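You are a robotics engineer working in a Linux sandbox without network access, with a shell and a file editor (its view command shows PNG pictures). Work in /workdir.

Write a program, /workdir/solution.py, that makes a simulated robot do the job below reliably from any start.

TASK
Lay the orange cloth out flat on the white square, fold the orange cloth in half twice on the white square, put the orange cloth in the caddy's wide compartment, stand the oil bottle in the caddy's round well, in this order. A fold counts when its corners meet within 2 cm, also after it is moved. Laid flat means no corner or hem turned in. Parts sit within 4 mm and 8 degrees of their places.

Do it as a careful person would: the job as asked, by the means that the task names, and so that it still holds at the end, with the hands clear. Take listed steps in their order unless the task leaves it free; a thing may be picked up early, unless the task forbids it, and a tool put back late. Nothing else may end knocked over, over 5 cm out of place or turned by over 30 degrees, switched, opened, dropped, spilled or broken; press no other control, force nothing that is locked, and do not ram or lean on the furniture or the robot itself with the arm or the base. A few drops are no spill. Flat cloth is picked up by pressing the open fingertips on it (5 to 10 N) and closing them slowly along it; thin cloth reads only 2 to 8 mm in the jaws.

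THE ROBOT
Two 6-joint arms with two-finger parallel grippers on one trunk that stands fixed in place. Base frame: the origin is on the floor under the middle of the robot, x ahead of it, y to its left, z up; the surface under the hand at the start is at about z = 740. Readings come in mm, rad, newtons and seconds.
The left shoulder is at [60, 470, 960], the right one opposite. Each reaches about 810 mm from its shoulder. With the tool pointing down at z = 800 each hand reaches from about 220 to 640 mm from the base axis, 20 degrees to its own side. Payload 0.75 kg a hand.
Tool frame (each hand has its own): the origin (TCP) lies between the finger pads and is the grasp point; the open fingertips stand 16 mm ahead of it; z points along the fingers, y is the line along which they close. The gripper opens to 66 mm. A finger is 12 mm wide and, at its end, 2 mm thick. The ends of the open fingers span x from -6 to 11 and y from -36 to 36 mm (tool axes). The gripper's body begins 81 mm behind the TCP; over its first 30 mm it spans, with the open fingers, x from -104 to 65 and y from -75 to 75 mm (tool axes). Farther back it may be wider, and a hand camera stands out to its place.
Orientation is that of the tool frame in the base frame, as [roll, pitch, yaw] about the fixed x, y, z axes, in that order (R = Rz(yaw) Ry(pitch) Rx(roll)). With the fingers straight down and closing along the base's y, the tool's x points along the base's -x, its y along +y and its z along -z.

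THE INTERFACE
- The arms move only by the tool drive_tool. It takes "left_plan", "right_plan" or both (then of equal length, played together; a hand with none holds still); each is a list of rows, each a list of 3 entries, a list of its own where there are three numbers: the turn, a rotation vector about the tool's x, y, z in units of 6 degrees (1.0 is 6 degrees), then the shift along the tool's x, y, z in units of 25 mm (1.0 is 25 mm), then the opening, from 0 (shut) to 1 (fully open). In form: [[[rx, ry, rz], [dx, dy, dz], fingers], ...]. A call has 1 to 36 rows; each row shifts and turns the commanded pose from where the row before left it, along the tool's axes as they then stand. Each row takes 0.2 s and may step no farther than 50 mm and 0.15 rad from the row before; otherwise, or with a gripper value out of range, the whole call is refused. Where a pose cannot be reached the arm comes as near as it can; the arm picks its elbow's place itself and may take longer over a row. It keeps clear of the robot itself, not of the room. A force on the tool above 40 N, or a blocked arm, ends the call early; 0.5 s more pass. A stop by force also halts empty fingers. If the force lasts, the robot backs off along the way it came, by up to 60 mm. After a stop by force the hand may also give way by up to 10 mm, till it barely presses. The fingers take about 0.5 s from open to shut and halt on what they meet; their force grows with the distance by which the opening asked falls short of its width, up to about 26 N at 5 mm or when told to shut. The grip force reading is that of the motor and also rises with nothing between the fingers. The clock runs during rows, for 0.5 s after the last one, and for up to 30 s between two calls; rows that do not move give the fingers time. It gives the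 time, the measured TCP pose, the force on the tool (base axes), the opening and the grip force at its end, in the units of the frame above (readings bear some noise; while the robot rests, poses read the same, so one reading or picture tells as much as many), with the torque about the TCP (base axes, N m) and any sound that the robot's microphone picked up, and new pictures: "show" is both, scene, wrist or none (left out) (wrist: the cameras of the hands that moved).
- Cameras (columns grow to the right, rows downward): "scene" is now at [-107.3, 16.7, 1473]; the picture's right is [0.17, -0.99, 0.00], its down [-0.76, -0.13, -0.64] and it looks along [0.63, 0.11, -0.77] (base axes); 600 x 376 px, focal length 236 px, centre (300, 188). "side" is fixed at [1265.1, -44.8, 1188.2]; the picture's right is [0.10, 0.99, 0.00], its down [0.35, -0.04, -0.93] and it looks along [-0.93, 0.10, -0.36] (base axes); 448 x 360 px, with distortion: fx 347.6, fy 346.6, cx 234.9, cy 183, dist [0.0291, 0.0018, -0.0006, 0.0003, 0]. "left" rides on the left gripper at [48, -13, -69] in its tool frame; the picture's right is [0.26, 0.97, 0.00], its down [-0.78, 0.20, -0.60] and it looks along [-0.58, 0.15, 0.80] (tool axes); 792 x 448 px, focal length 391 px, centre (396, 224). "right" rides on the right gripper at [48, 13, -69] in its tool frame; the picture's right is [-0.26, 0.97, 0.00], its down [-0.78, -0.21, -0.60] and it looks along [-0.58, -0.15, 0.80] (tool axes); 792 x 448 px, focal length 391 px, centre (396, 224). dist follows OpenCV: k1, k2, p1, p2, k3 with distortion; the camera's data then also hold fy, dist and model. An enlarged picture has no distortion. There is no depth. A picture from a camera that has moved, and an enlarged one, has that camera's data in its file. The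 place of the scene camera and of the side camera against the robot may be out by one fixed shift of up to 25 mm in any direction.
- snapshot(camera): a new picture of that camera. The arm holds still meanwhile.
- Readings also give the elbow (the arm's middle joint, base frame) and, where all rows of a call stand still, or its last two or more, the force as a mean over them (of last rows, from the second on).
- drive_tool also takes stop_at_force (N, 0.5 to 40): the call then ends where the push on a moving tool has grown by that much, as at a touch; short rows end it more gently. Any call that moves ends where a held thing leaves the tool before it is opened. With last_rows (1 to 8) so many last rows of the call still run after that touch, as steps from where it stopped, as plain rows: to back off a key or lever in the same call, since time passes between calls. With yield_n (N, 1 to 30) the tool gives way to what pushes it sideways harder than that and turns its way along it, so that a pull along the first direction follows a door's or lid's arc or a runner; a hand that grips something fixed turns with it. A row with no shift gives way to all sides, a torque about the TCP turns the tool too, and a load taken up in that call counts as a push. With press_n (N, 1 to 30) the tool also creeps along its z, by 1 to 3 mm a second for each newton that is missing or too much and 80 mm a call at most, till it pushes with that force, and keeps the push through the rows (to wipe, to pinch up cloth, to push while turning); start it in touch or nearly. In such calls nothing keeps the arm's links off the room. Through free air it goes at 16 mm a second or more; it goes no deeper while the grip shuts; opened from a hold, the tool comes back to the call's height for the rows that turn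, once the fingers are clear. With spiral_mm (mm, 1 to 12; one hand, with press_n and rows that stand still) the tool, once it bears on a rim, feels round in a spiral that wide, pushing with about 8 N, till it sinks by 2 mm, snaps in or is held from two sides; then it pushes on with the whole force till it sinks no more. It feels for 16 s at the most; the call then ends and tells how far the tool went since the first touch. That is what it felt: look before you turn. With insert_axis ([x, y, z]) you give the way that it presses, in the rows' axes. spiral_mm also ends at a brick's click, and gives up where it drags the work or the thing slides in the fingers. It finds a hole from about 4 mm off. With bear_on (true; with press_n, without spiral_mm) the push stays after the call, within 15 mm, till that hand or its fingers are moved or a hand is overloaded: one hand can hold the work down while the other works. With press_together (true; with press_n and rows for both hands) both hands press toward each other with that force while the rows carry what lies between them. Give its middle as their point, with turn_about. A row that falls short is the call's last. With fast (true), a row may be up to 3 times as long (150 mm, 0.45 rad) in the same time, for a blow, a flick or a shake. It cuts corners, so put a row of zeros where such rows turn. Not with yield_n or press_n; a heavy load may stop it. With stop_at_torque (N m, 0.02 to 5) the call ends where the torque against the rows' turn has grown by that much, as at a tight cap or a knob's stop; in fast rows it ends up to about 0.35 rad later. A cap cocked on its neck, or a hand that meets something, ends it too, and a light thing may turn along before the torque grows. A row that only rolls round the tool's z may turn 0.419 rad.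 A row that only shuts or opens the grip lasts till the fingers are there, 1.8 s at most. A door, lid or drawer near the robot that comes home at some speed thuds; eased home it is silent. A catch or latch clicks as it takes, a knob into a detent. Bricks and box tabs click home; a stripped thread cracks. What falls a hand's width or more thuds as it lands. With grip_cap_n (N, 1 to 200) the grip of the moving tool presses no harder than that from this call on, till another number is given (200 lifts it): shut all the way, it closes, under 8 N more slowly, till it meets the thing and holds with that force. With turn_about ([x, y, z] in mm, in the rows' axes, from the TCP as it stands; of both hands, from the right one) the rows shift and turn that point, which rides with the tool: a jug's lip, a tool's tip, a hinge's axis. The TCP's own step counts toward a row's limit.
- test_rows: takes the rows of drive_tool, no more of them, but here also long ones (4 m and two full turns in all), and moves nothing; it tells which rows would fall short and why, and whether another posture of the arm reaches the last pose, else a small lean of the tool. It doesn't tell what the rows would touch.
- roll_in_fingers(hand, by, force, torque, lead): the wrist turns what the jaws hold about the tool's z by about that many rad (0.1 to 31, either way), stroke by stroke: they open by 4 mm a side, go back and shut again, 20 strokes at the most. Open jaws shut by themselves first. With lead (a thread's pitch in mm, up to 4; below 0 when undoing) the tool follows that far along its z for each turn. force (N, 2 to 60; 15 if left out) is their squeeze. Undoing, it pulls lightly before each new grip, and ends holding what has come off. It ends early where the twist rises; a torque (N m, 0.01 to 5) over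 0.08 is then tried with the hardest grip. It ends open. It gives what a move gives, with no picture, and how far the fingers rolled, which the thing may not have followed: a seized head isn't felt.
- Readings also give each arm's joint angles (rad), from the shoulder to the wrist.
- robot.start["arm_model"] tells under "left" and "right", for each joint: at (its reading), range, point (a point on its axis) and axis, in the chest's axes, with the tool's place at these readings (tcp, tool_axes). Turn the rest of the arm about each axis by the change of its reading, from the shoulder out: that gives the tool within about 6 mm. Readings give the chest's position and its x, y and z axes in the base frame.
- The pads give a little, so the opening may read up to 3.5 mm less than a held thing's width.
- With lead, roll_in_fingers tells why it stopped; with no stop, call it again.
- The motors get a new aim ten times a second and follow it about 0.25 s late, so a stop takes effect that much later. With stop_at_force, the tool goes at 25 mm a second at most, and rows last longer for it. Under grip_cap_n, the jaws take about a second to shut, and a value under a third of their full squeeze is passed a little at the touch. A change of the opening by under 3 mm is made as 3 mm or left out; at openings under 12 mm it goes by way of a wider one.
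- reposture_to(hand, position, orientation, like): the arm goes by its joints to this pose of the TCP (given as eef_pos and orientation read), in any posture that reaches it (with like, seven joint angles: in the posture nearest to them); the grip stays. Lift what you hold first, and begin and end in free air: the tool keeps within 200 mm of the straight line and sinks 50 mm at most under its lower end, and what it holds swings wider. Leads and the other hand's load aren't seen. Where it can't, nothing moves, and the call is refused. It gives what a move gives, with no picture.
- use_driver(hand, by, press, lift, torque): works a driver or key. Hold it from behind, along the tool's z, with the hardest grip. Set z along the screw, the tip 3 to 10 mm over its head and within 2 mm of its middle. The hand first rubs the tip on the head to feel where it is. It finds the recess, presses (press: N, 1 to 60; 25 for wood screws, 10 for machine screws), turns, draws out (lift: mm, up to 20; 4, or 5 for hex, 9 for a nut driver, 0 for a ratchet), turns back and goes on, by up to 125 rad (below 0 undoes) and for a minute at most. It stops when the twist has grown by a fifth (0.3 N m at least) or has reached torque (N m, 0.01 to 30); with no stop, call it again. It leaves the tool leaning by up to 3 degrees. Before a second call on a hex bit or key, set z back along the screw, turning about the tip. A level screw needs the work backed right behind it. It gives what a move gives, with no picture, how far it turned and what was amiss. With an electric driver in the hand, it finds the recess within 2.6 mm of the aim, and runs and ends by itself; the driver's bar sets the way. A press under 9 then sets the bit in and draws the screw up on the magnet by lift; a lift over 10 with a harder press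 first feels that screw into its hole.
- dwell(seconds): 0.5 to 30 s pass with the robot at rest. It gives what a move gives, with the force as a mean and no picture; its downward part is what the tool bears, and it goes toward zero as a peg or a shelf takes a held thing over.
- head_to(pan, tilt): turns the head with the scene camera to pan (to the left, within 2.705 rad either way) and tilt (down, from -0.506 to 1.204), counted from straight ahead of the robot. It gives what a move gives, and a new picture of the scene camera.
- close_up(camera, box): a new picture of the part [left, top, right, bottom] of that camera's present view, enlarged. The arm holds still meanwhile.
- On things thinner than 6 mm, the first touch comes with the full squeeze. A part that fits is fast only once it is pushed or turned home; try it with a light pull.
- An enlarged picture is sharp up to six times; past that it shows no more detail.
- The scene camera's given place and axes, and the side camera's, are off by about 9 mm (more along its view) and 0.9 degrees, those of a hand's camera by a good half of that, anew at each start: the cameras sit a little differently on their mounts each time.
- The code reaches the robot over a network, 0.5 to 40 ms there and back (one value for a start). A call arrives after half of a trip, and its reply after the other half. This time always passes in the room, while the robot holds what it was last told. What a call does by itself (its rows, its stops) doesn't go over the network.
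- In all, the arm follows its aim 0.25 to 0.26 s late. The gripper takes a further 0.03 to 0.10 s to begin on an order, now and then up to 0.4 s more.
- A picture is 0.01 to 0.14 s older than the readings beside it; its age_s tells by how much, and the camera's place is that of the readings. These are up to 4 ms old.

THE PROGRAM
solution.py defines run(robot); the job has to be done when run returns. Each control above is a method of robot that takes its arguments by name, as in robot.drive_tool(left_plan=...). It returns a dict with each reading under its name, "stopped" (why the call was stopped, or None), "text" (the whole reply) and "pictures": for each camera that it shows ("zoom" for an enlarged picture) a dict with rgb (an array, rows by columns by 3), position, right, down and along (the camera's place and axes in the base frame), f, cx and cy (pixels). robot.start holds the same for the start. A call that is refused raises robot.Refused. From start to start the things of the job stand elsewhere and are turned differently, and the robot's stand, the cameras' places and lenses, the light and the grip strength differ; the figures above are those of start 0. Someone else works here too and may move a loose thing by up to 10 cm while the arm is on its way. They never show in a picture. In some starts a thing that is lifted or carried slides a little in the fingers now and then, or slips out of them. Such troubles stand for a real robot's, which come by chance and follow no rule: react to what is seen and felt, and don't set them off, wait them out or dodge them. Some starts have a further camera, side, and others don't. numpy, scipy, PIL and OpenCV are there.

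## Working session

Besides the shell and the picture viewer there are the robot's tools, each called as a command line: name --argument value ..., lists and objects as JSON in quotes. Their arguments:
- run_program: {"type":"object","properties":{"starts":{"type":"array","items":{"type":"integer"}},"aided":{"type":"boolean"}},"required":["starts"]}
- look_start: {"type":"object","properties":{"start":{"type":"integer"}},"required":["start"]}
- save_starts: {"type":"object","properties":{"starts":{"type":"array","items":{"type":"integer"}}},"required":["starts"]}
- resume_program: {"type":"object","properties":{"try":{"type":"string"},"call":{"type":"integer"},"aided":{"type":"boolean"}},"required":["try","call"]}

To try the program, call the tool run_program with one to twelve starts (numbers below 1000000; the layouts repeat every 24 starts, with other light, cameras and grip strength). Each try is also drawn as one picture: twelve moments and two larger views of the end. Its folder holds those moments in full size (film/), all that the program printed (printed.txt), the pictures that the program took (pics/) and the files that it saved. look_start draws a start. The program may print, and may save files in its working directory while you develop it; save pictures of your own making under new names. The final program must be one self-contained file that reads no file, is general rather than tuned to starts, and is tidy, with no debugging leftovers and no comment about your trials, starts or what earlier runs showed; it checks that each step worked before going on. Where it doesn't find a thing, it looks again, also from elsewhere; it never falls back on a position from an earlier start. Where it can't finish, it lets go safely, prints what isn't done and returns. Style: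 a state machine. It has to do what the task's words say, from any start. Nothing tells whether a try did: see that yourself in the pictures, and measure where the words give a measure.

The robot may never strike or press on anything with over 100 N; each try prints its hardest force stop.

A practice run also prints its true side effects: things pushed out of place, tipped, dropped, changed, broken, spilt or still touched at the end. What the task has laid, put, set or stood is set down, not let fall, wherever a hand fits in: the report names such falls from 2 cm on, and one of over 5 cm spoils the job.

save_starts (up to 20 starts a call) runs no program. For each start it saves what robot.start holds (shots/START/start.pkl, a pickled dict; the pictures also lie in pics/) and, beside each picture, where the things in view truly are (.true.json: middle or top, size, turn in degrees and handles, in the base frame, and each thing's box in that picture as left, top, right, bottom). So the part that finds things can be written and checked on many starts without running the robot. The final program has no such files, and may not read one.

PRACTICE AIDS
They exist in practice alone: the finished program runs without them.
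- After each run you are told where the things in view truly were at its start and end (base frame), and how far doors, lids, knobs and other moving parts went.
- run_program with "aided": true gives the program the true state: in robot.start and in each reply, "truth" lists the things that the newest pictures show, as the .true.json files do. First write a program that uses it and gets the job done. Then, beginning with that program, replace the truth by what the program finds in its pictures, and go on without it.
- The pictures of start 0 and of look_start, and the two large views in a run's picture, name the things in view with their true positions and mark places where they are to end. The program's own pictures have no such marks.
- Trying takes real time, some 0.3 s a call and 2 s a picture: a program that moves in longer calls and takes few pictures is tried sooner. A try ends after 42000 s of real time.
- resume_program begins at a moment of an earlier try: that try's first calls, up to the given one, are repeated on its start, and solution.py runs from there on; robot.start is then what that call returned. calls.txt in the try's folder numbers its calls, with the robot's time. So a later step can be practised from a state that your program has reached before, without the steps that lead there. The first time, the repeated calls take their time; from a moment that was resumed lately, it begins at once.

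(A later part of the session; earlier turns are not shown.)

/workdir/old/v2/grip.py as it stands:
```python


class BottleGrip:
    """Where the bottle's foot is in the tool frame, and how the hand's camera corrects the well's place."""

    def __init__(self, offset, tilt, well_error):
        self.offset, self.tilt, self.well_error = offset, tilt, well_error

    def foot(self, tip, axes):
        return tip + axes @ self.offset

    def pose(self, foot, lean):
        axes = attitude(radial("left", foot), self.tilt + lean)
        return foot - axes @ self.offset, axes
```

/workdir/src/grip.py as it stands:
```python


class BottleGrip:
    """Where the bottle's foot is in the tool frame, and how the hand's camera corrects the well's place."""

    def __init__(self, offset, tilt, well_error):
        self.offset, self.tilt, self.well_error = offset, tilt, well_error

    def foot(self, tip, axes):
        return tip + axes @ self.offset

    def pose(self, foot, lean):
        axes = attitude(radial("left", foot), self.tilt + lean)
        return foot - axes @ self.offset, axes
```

```bash
cd /workdir && ls && wc -l src/*.py && cat build.sh
```

```text
__pycache__
an1.py
an10.py
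an11.py
an12.py
an13.py
an14.py
an15.py
an16.py
an2.py
an3.py
an4.py
an5.py
an6.py
an7.py
an8.py
an9.py
build.sh
lib.py
mk.sh
mont.py
ms.sh
old
pics
runs
shots
solution.py
src
start0
sur
t1.py
vz.py
   312 src/base.py
   135 src/cloth.py
    19 src/e1.py
    36 src/e2.py
    80 src/e3.py
    93 src/e4.py
    25 src/exp_common.py
    14 src/grip.py
   205 src/handling.py
   111 src/job_bottle.py
   156 src/job_flat.py
   105 src/job_fold.py
   101 src/job_look.py
    51 src/r10.py
    33 src/r11.py
    22 src/r12.py
    19 src/r13.py
    63 src/r3.py
    85 src/r4.py
    47 src/r5.py
    31 src/r6.py
    72 src/r7.py
    24 src/r8.py
    18 src/r9.py
    79 src/things.py
   231 src/vision.py
  2167 total
#!/bin/sh
cd /workdir; cat src/base.py src/vision.py src/cloth.py src/things.py src/handling.py src/grip.py src/job_look.py src/job_flat.py src/job_fold.py src/job_bottle.py src/exp_common.py src/e4.py "$@" > solution.py; python3 -m py_compile solution.py
```

```bash
cd /workdir && cat src/base.py src/vision.py
```

```text
"""Lay a cloth flat, fold it twice, put it in a caddy and stand a bottle in the caddy's well.

Lengths are in mm and angles in rad, in the base frame. A pose is (tip, axes): the point between
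the fingertips and the tool's axes as columns.
"""
import collections
import copy
import re

import cv2
import numpy as np
from scipy import ndimage, optimize
from scipy.spatial.transform import Rotation

HANDS = ("left", "right")
SIDE = {"left": 1.0, "right": -1.0}
OTHER = {"left": "right", "right": "left"}
SHOULDER = {hand: np.array([60.0, 470.0 * SIDE[hand], 960.0]) for hand in HANDS}
UPPER_ARM, FOREARM, WRIST_TO_TIP, TCP_TO_TIP = 305.9, 300.0, 216.0, 16.0
WRIST_REACH = 586.0
LOWEST_ELBOW = (302.0, 47.0)
FRICTION = np.array([1.5, 3.3, 5.9, 3.2, 2.8, 3.1]) / 1000
LOADED_FRICTION = np.array([0.0, 9.7, 0.0, 0.0, 0.0, 0.0]) / 1000
SAG = np.array([0.0, 20.2, 12.9, 0.0, 0.0, 0.0]) / 1000
REVERSAL = np.array([1.0, 3.0, 3.0, 3.0, 3.0, 3.0]) / 1000
FULL_OPEN = 66.0
FINGER_CORNERS = np.array([[8.3, -33.8, 0.0], [8.3, 33.8, 0.0]])
STAND_FRONT, STAND_TOP = 208.0, 833.0
UP = np.array([0.0, 0.0, 1.0])

TABLE = 740.0
TABLE_FRONT, TABLE_RIGHT = 300.0, 550.0  # from the middle of the white square
SQUARE = 380.0
CLOTH = 300.0
CADDY_TOP, CADDY_FLOOR = TABLE + 40.0, TABLE + 6.0
COMPARTMENT = np.array([196.0, 190.0])
WELL, WELL_TO_COMPARTMENT = 41.5, 126.5
BOTTLE, BOTTLE_HEIGHT, CAP, CAP_HEIGHT = 40.0, 114.0, 23.5, 16.0


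# ---------------------------------------------------------------- geometry

def norm(v):
    return float(np.linalg.norm(v))


def unit(v):
    return np.asarray(v, float) / (norm(v) + 1e-12)


def heading(angle):
    return np.array([np.cos(angle), np.sin(angle)])


def bearing(v):
    return float(np.arctan2(v[1], v[0]))


def wrapped(angle, period=2 * np.pi):
    return (angle + period / 2) % period - period / 2


def cross2(a, b):
    return a[..., 0] * b[..., 1] - a[..., 1] * b[..., 0]


def turned(points, angle):
    c, s = np.cos(angle), np.sin(angle)
    return np.asarray(points, float) @ np.array([[c, s], [-s, c]])


def raised(points, z):
    points = np.asarray(points, float)[..., :2]
    return np.concatenate([points, np.full_like(points[..., :1], z)], -1)


def rectangle(middle, size, yaw=0.0):
    return middle[:2] + turned(np.array([[-0.5, -0.5], [0.5, -0.5], [0.5, 0.5], [-0.5, 0.5]]) * size, yaw)


def spin(vector):
    return cv2.Rodrigues(np.asarray(vector, float))[0]


def attitude(yaw=0.0, tilt=0.0):
    """Tool axes with the fingers down, leaning by tilt toward the heading yaw; the jaws close level."""
    return spin(UP * yaw) @ spin([0.0, -tilt, 0.0]) @ np.diag([-1.0, 1.0, -1.0])


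# ---------------------------------------------------------------- the arms

def radial(hand, point):
    return bearing(np.asarray(point)[:2] - SHOULDER[hand][:2])


def extension(hand, tip, axes):
    """How far the arm is stretched; low poses count for more, since the elbow stays above the shoulder."""
    wrist = tip - WRIST_TO_TIP * axes[:, 2] - SHOULDER[hand]
    from_elbow = np.hypot(max(norm(wrist[:2]) - LOWEST_ELBOW[0], 0.0), min(wrist[2] - LOWEST_ELBOW[1], 0.0))
    return max(norm(wrist), WRIST_REACH + from_elbow - (FOREARM - 8.0))


def joint_lines(hand, tip, axes):
    """A point on each joint's axis, and the axis, with the elbow up."""
    shoulder, wrist = SHOULDER[hand], tip - WRIST_TO_TIP * axes[:, 2]
    along, length = unit(wrist - shoulder), norm(wrist - shoulder)
    across = unit(np.cross(UP, along))
    foot = (UPPER_ARM ** 2 - FOREARM ** 2 + length ** 2) / (2 * length)
    elbow = shoulder + foot * along + np.sqrt(max(UPPER_ARM ** 2 - foot ** 2, 0.0)) * np.cross(along, across)
    forearm = unit(wrist - elbow)
    return ([shoulder, shoulder, elbow, wrist, wrist, wrist],
            [UP, across, across, forearm, unit(np.cross(forearm, axes[:, 2])), axes[:, 2]])


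def wrist_bend(hand, tip, axes):
    """How far the tool is bent down from the forearm's line; at zero the wrist locks."""
    _, lines = joint_lines(hand, tip, axes)
    return float(np.arctan2(np.cross(lines[3], axes[:, 2]) @ lines[1], lines[3] @ axes[:, 2]))


def wrist_roll(hand, tip, axes):
    """The angle of the last joint, which can't pass half a turn."""
    bend = joint_lines(hand, tip, axes)[1][4]
    return float(np.arctan2(np.cross(axes[:, 1], bend) @ axes[:, 2], bend @ axes[:, 1]))


def swing_and_twist(hand, before, after):
    """The swing of the tool's z and the twist about it from one pose to another, the way round that the wrist can go."""
    normal = np.cross(before[1][:, 2], after[1][:, 2])
    swing = unit(normal) * np.arctan2(norm(normal), before[1][:, 2] @ after[1][:, 2])
    swung = spin(swing) @ before[1]
    twist = bearing(swung.T @ after[1][:, 0])
    roll = wrist_roll(hand, *before)
    roll += wrapped(wrist_roll(hand, after[0], swung) - roll) - twist
    return swing, twist + 2 * np.pi * np.round(roll / (2 * np.pi))


def displaced(lines, offsets, tip, axes):
    """The pose after each joint has turned by its offset."""
    for point, axis, angle in list(zip(*lines, offsets))[::-1]:
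        turn = spin(axis * angle)
        tip, axes = point + turn @ (tip - point), turn @ axes
    return tip, axes


def within_reach(hand, tip, axes):
    """The axes, leant away from the shoulder or toward it just as far as the arm needs."""
    across = raised(heading(radial(hand, tip) + np.pi / 2), 0.0)
    for _ in range(180):
        if extension(hand, tip, axes) <= WRIST_REACH:
            break
        axes = spin(-0.01 * across) @ axes
    for _ in range(90):
        back = spin(0.01 * across) @ axes
        if wrist_bend(hand, tip, axes) >= 0.3 or extension(hand, tip, back) > WRIST_REACH:
            break
        axes = back
    return axes


def lean_from(partner, place, yaw):
    """The tilt that keeps a hand's body clear of the other hand."""
    if partner is None:
        return 0.0
    toward = partner[:2] - place[:2]
    return float(heading(yaw) @ unit(toward) * np.interp(norm(toward), [220.0, 310.0], [0.45, 0.0]))


def level_attitude(hand, tip, yaw, partner=None):
    """The most upright (yaw, tilt) with level jaws, as near to yaw as the arm reaches; or None."""
    outward = radial(hand, tip)
    wanted = wrapped(yaw - outward, np.pi)
    for share in np.linspace(1.0, 0.0, 11):
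        swing = wanted * share
        for tilt in np.arange(max(0.0, lean_from(partner, tip, outward + swing)), 0.81, 0.02):
            if extension(hand, tip, attitude(outward + swing, tilt)) <= WRIST_REACH - 3:
                if abs(np.sin(swing)) * np.sin(tilt) < 0.3:
                    return outward + swing, tilt
                break
    return None


def joint_turns(lines, before, after):
    """How far each joint turns on a short way between two poses."""
    effect = np.array([np.append(np.cross(axis, after[0] - point), 200 * axis) for point, axis in zip(*lines)]).T
    change = np.append(after[0] - before[0], 200 * Rotation.from_matrix(after[1] @ before[1].T).as_rotvec())
    return np.linalg.solve(effect.T @ effect + 25 * np.eye(6), effect.T @ change)


def joint_lag(lines, tip, axes, trend):
    """How far each joint rests from its command, by weight and by friction against its trend (-1 to 1)."""
    load = np.array([axis @ np.cross(tip - 120 * axes[:, 2] - point, -UP) for point, axis in zip(*lines)]) / 500
    return SAG * load - trend * (FRICTION + LOADED_FRICTION * load)


class Arms:
    """Drives both hands to true poses, allowing for the joints' offsets, sag and friction."""

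    def __init__(self, robot):
        self.robot = robot
        self.last = robot.start
        self.offsets = {hand: np.zeros(6) for hand in HANDS}
        self.trend = {hand: np.zeros(6) for hand in HANDS}
        self.opening = {hand: self.width(hand) if self.width(hand) > 12 else 0.0 for hand in HANDS}
        self.sent, self.aims = {}, {}
        for hand in HANDS:
            self.take_over(hand)

    def take_over(self, hand):
        """Rows are relative to the robot's own command; this makes that command known."""
        self.sent[hand], self.aims[hand] = self.reading(hand), self.pose(hand)
        try:
            self.last = self.robot.reposture_to(hand=hand, position=self.last[hand + "_eef_pos"],
                                                orientation=self.last[hand + "_orientation"],
                                                like=self.last[hand + "_joint angles"])
        except self.robot.Refused:
            pass

    def reading(self, hand):
        axes = Rotation.from_euler("xyz", self.last[hand + "_orientation"]).as_matrix()
        return np.array(self.last[hand + "_eef_pos"]) + TCP_TO_TIP * axes[:, 2], axes

    def pose(self, hand):
        reading = self.reading(hand)
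        return displaced(joint_lines(hand, *reading), self.offsets[hand], *reading)

    def aim(self, hand):
        return self.aims[hand]

    def miss(self, hand):
        return self.pose(hand)[0] - self.aims[hand][0]

    def width(self, hand):
        return self.last[hand + "_grip_width"]

    def rows(self, hand, track):
        """The rows for a track, the command and trend that they end with, and whether they fell behind."""
        rows, behind = [], False
        (tip, axes), before, trend = self.sent[hand], self.aims[hand], self.trend[hand]
        for *wanted, opening in track:
            lines = joint_lines(hand, *wanted)
            trend = np.clip(trend + joint_turns(lines, before, wanted) / REVERSAL, -1, 1)
            new_tip, new_axes = displaced(lines, -self.offsets[hand] - joint_lag(lines, *wanted, trend), *wanted)
            shift = axes.T @ (new_tip - TCP_TO_TIP * new_axes[:, 2] - tip + TCP_TO_TIP * axes[:, 2])
            turn = Rotation.from_matrix(axes.T @ new_axes).as_rotvec()
            behind = norm(shift) > 50.0 or norm(turn) > 0.152
            shift = shift * min(1.0, 49.5 / (norm(shift) + 1e-9)) * (norm(shift) > 0.02)
            turn = turn * min(1.0, 0.148 / (norm(turn) + 1e-9)) * (norm(turn) > 1e-4)
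            rows.append([(np.degrees(turn) / 6).tolist(), (shift / 25).tolist(),
                         float(np.clip(opening / FULL_OPEN, 0, 1))])
            new_axes = axes @ spin(turn)
            tip, axes = tip + axes @ shift + TCP_TO_TIP * (new_axes[:, 2] - axes[:, 2]), new_axes
            before = wanted
        return rows, (tip, axes), trend, behind

    def play(self, tracks, through_slips=True, **options):
        """Plays a (tip, axes, opening) for each row and hand. False if something cut it short.

        Thin cloth that settles in the jaws reads like a slip, so the caller checks whether it is really gone.
        """
        count = len(next(iter(tracks.values())))
        first, spare = 0, 3
        while first < count:
            plans = {hand: self.rows(hand, track[first:first + 36]) for hand, track in tracks.items()}
            if spare and count - first < 36 and any(plan[3] for plan in plans.values()):
                tracks = {hand: track + track[-1:] for hand, track in tracks.items()}
                count, spare = count + 1, spare - 1
                continue
            self.last = self.robot.drive_tool(**{hand + "_plan": plans[hand][0] for hand in plans}, **options)
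            stopped = self.last["stopped"] or ""
            cut = bool(stopped) or "out of reach" in self.last["text"]
            for hand, (rows, end, trend, _) in plans.items():
                self.opening[hand] = rows[-1][2] * FULL_OPEN
                if stopped:
                    self.sent[hand], self.aims[hand] = self.reading(hand), self.pose(hand)
                elif cut:
                    self.take_over(hand)
                else:
                    self.sent[hand], self.trend[hand] = end, trend
                    self.aims[hand] = tracks[hand][first + len(rows) - 1][:2]
            slip = re.search(r"row (\d+).*left the tool", stopped)
            if cut and not (slip and through_slips):
                return False
            first += int(slip.group(1)) if slip else 36
        return True

    def move(self, paths, speed=220.0, **options):
        """Moves hands together through equally many waypoints (tip, axes, opening); None keeps a value."""
        now = {hand: (*self.aim(hand), self.opening[hand]) for hand in paths}
        tracks = {hand: [] for hand in paths}
        for points in zip(*paths.values()):
            goals, turns, count = {}, {}, 1.0
            for hand, point in zip(paths, points):
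                tip, axes, opening = (old if new is None else new
                                      for old, new in zip(now[hand], (*point, None, None)))
                goals[hand] = (tip, within_reach(hand, tip, axes), opening)
                turns[hand] = swing_and_twist(hand, now[hand][:2], goals[hand][:2])
                count = max(count, norm(tip - now[hand][0]) / (0.2 * speed), norm(np.append(*turns[hand])) / 0.135)
            for share in np.linspace(0, 1, int(np.ceil(count - 1e-6)) + 1)[1:]:
                for hand in paths:
                    tip = now[hand][0] + share * (goals[hand][0] - now[hand][0])
                    swing, twist = turns[hand]
                    axes = within_reach(hand, tip, spin(share * swing) @ now[hand][1] @ spin(share * twist * UP))
                    opening = goals[hand][2]
                    if opening > 12:
                        opening = max(12.0, now[hand][2] + share * (opening - now[hand][2]))
                    tracks[hand].append((tip, axes, opening))
            now = goals
        return self.play(tracks, **options)

    def rest(self, hands, rows=1, **options):
        return self.play({hand: [(*self.aim(hand), self.opening[hand])] * rows for hand in hands}, **options)


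# ---------------------------------------------------------------- pictures

class View:
    """A picture with the place and axes of its camera."""

    def __init__(self, picture):
        self.rgb = np.asarray(picture["rgb"], np.float32)
        self.position = np.array(picture["position"], float)
        u, _, vt = np.linalg.svd(np.column_stack([picture[k] for k in ("right", "down", "along")]))
        self.axes = u @ vt
        self.f = float(picture["f"])
        self.centre = np.array([picture["cx"], picture["cy"]], float) - 0.5
        self.size = np.array(self.rgb.shape[1::-1])

    def placed(self, position, axes):
        other = copy.copy(self)
        other.position, other.axes = position, axes
        return other

    def project(self, points):
        local = (np.asarray(points, float) - self.position) @ self.axes
        return self.centre + self.f * local[..., :2] / np.maximum(local[..., 2:], 1.0)

    def rays(self, pixels):
        flat = (np.asarray(pixels, float) - self.centre) / self.f
        return np.concatenate([flat, np.ones_like(flat[..., :1])], -1) @ self.axes.T

    def on_plane(self, pixels, z):
        rays = self.rays(pixels)
        return self.position[:2] + rays[..., :2] * (z - self.position[2]) / np.minimum(rays[..., 2:], -1e-3)

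    def inside(self, pixels, margin=0):
        return np.all((pixels >= margin) & (pixels <= self.size - 1 - margin), -1)

    def clear_of_stand(self, pixels):
        return self.on_plane(pixels, STAND_TOP)[..., 0] > STAND_FRONT

    def region(self, corners):
        """The pixels that a flat convex outline covers."""
        corners = np.asarray(corners, float)
        rim = np.concatenate([np.linspace(a, b, 20) for a, b in zip(corners, np.roll(corners, -1, 0))])
        rim = rim[(rim - self.position) @ self.axes[:, 2] > 20]
        mask = np.zeros(self.rgb.shape[:2], np.uint8)
        if len(rim) > 2:
            cv2.fillConvexPoly(mask, cv2.convexHull(np.round(self.project(rim)).astype(np.int32)), 1)
        return mask > 0


def sample(image, pixels):
    pixels = np.asarray(pixels, float)
    return ndimage.map_coordinates(image, [pixels[..., 1], pixels[..., 0]], order=1, mode="nearest")


def warmth(rgb):
    return (rgb[..., 0] - rgb[..., 2]) / (rgb[..., 0] + rgb[..., 2] + 6.0)


def square_rim(view, middle, slack=90.0, z=TABLE):
    """Pixels on the border between the white square and the wood."""
    rgb = cv2.GaussianBlur(view.rgb, (0, 0), 1.0)
    warm, blue = warmth(rgb), rgb[..., 2]
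    core = view.region(raised(rectangle(middle, SQUARE - 120), z))
    if core.sum() < 200:
        return np.zeros((0, 2))
    level = np.percentile(blue[core], 85)
    white = np.median(warm[core & (blue > 0.8 * level)])
    around = view.region(raised(rectangle(middle, SQUARE + 250), z)) & (warm > white + 0.05) & (blue > 0.3 * level)
    if around.sum() < 200:
        return np.zeros((0, 2))
    wood = np.median(warm[around])
    pale = (warm < (white + wood) / 2) & (blue > 0.45 * level)
    labels, count = ndimage.label(cv2.morphologyEx(pale.astype(np.uint8), cv2.MORPH_OPEN, np.ones((5, 5))))
    mask = labels == 1 + np.argmax(np.bincount(labels[core], minlength=count + 2)[1:])
    outlines, _ = cv2.findContours(mask.astype(np.uint8), cv2.RETR_EXTERNAL, cv2.CHAIN_APPROX_NONE)
    if not outlines:
        return np.zeros((0, 2))
    pixels = max(outlines, key=len)[::4, 0].astype(float)
    near_rim = np.abs(np.abs(view.on_plane(pixels, z) - middle[:2]).max(1) - SQUARE / 2) < slack
    pixels = pixels[view.inside(pixels, 8) & near_rim & view.clear_of_stand(pixels)]
    soft = cv2.GaussianBlur(mask.astype(np.float32), (0, 0), 3.0)
    outward = -np.stack([sample(np.gradient(soft, axis=a), pixels) for a in (1, 0)], -1)
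    outward /= np.linalg.norm(outward, axis=1, keepdims=True) + 1e-9
    steps = np.linspace(-4, 4, 33)
    profile = sample(blue, pixels[:, None] + steps[:, None] * outward[:, None])
    share = (profile - profile[:, -1:]) / np.maximum(profile[:, :1] - profile[:, -1:], 1.0)
    edge = pixels + outward * (np.clip(share, 0, 1).mean(1, keepdims=True) - 0.5) * 8.25
    beyond = sample(warm, pixels + 6 * outward)
    good = (np.abs(beyond - wood) < 0.6 * (wood - white)) & (profile[:, -1] > 0.3 * profile[:, 0])
    return edge[good & (profile[:, -1] < 0.92 * profile[:, 0])]


def rim_misfit(view, pixels, middle, yaw, z=TABLE):
    """How many pixels each rim point lies off the nearest side of the square."""
    local = turned(view.on_plane(pixels, z) - middle[:2], -yaw)
    side = np.argmax(np.stack([-local[:, 1], local[:, 0], local[:, 1], -local[:, 0]]), 0)
    corners = raised(rectangle(middle, SQUARE, yaw), z) - view.position
    normals = np.cross(corners, np.roll(corners, -1, 0))
    normals /= np.linalg.norm((normals @ view.axes)[:, :2], axis=1, keepdims=True)
    return view.f * np.sum(view.rays(pixels) * normals[side], 1)


def rough_square(view):
    """The middle of the square from its far and side edges (the robot may hide the near one), or None."""
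    step = 5.0
    grid = np.stack(np.meshgrid(np.arange(150, 950, step), np.arange(-500, 500, step), indexing="ij"), -1)
    pixels = view.project(raised(grid, TABLE))
    blue = np.log(sample(view.rgb[..., 2], pixels) + 10)
    half, contrasts = SQUARE / 2 / step, []
    for size, outward in (((4, 56), (1, 0)), ((56, 4), (0, 1)), ((56, 4), (0, -1))):
        band = ndimage.uniform_filter(blue, size, mode="nearest")
        inner, outer = (ndimage.shift(band, -np.multiply(outward, half + d), order=0, mode="nearest") for d in (-3, 3))
        contrasts.append(np.minimum(inner - outer, 0.8))
    score = np.min(contrasts, 0) + 0.2 * np.mean(contrasts, 0)
    best = np.unravel_index(np.argmax(score), score.shape)
    return grid[best] if np.min(contrasts, 0)[best] > 0.06 else None


def finger_corners(views):
    """The pixels of the open fingertips' top corners, from what stays dark in all of a hand's pictures."""
    grey = np.max([view.rgb.mean(2) for view in views], 0)
    rows, columns = np.indices(grey.shape)
    corners = []
    for expected in views[0].project(FINGER_CORNERS):
        window = np.hypot(columns - expected[0], rows - expected[1]) < 85
        dark = window & (grey < 0.45 * np.percentile(grey[window], 80))
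        labels, count = ndimage.label(cv2.morphologyEx(dark.astype(np.uint8), cv2.MORPH_OPEN, np.ones((3, 3))))
        if not count:
            return None
        pixels = np.argwhere(labels == 1 + np.argmax(np.bincount(labels.ravel())[1:]))[:, ::-1]
        height = pixels @ unit((0.5 * np.sign(views[0].centre[0] - expected[0]), -1))
        corners.append(pixels[height > height.max() - 1.5].mean(0))
        if norm(corners[-1] - expected) > 75:
            return None
    return np.array(corners)


def robust_fit(misfit, spread, start=None, scales=(20.0, 3.0, 0.7)):
    """Least squares that shrugs off stray points; spread is how far each unknown is expected to stray."""
    x = np.zeros(len(spread)) if start is None else start
    for scale in scales:
        def residuals(x):
            off = misfit(x)
            return np.concatenate([np.sign(off) * scale * np.sqrt(np.log1p((off / scale) ** 2)), x / spread])
        x = optimize.least_squares(residuals, x, x_scale=spread, method="lm", max_nfev=25 * len(x), ftol=1e-4).x
    return x


class Eyes:
    """Takes pictures and gives them the true places of their cameras."""

    CAMERA_SPREAD = np.array([12.0, 12.0, 16.0, 0.015, 0.015, 0.015])
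    ARM_SPREAD = np.array([0.02, 0.008, 0.008, 0.06, 0.03, 0.05, 5.0, 5.0, 5.0, 0.01, 0.01, 0.01])

    def __init__(self, robot, arms):
        self.robot, self.arms = robot, arms
        self.whole = None
        self.mount = {hand: np.zeros(6) for hand in HANDS}

    def turn_head(self, pan, tilt):
        self.arms.last = self.robot.head_to(pan=pan, tilt=tilt)
        self.whole = View(self.arms.last["pictures"]["scene"])

    def scene(self, points):
        """A close-up of the scene camera that takes in these points."""
        pixels = self.whole.project(points)
        low = np.clip(np.floor(pixels.min(0)), 0, self.whole.size - 20)
        high = np.clip(np.ceil(pixels.max(0)), low + 20, self.whole.size)
        reply = self.robot.close_up(camera="scene", box=[int(v) for v in (*low, *high)])
        return View(reply["pictures"]["zoom"]).placed(self.whole.position, self.whole.axes)

    def raw_wrist(self, hand):
        """The hand's picture of the last call, with the camera's place in the tool frame and the read pose."""
        view = View(self.arms.last["pictures"][hand])
        tip, axes = self.arms.reading(hand)
        local = view.placed(axes.T @ (view.position - tip), axes.T @ view.axes)
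        return local, (tip, axes), joint_lines(hand, tip, axes)

    @staticmethod
    def mounted(local, mount):
        return local.placed(local.position + mount[:3], spin(mount[3:]) @ local.axes)

    def true_wrist(self, shot, errors):
        local, pose, lines = shot
        local = self.mounted(local, errors[6:])
        tip, axes = displaced(lines, errors[:6], *pose)
        return local.placed(tip + axes @ local.position, axes @ local.axes)

    def wrist(self, hand):
        return self.true_wrist(self.raw_wrist(hand), np.concatenate([self.arms.offsets[hand], self.mount[hand]]))

    def calibrate(self, middle, scene, shots):
        """Fits the square's place, the joints' offsets and the cameras' mounts to the square's rim.

        Gives the square's middle, or None if the pictures don't agree.
        """
        fingers = {hand: finger_corners([shot[0] for shot in shots[hand]]) for hand in HANDS}
        spread = np.concatenate([[100.0, 100.0, 0.1], self.CAMERA_SPREAD, self.ARM_SPREAD, self.ARM_SPREAD])

        def unpack(x):
            errors = dict(zip(HANDS, (x[9:21], x[21:33])))
            views = [scene.placed(scene.position + x[3:6], spin(x[6:9]) @ scene.axes)]
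            views += [self.true_wrist(shot, errors[hand]) for hand in HANDS for shot in shots[hand]]
            return middle + x[:2], x[2], errors, views

        def misfit(x):
            centre, yaw, errors, views = unpack(x)
            parts = [rim_misfit(view, rim, centre, yaw) * (2.0 if view is views[0] else 0.4)
                     for view, rim in zip(views, rims)]
            for hand in HANDS:
                if fingers[hand] is not None:
                    seen = self.mounted(shots[hand][0][0], errors[hand][6:]).project(FINGER_CORNERS)
                    parts.append(np.repeat((seen - fingers[hand]).ravel() * 0.15, 16))
            return np.concatenate(parts)

        x = np.zeros(len(spread))
        for slack, scales in ((90.0, (20.0, 3.0)), (25.0, (3.0, 0.7))):
            centre, _, _, views = unpack(x)
            rims = [square_rim(view, centre, slack) for view in views]
            x = robust_fit(misfit, spread, x, scales)
        centre, yaw, errors, views = unpack(x)
        fits = [len(rim) > 40 and np.median(np.abs(rim_misfit(view, rim, centre, yaw))) < 2.0
                for view, rim in zip(views, rims)]
        good = [sum(fits[1:1 + len(shots["left"])]), sum(fits[1 + len(shots["left"]):])]
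        if not fits[0] or min(good) < 3:
            return None
        self.whole = self.whole.placed(views[0].position, views[0].axes)
        for hand in HANDS:
            self.arms.offsets[hand], self.mount[hand] = errors[hand][:6], errors[hand][6:]
        return centre
```

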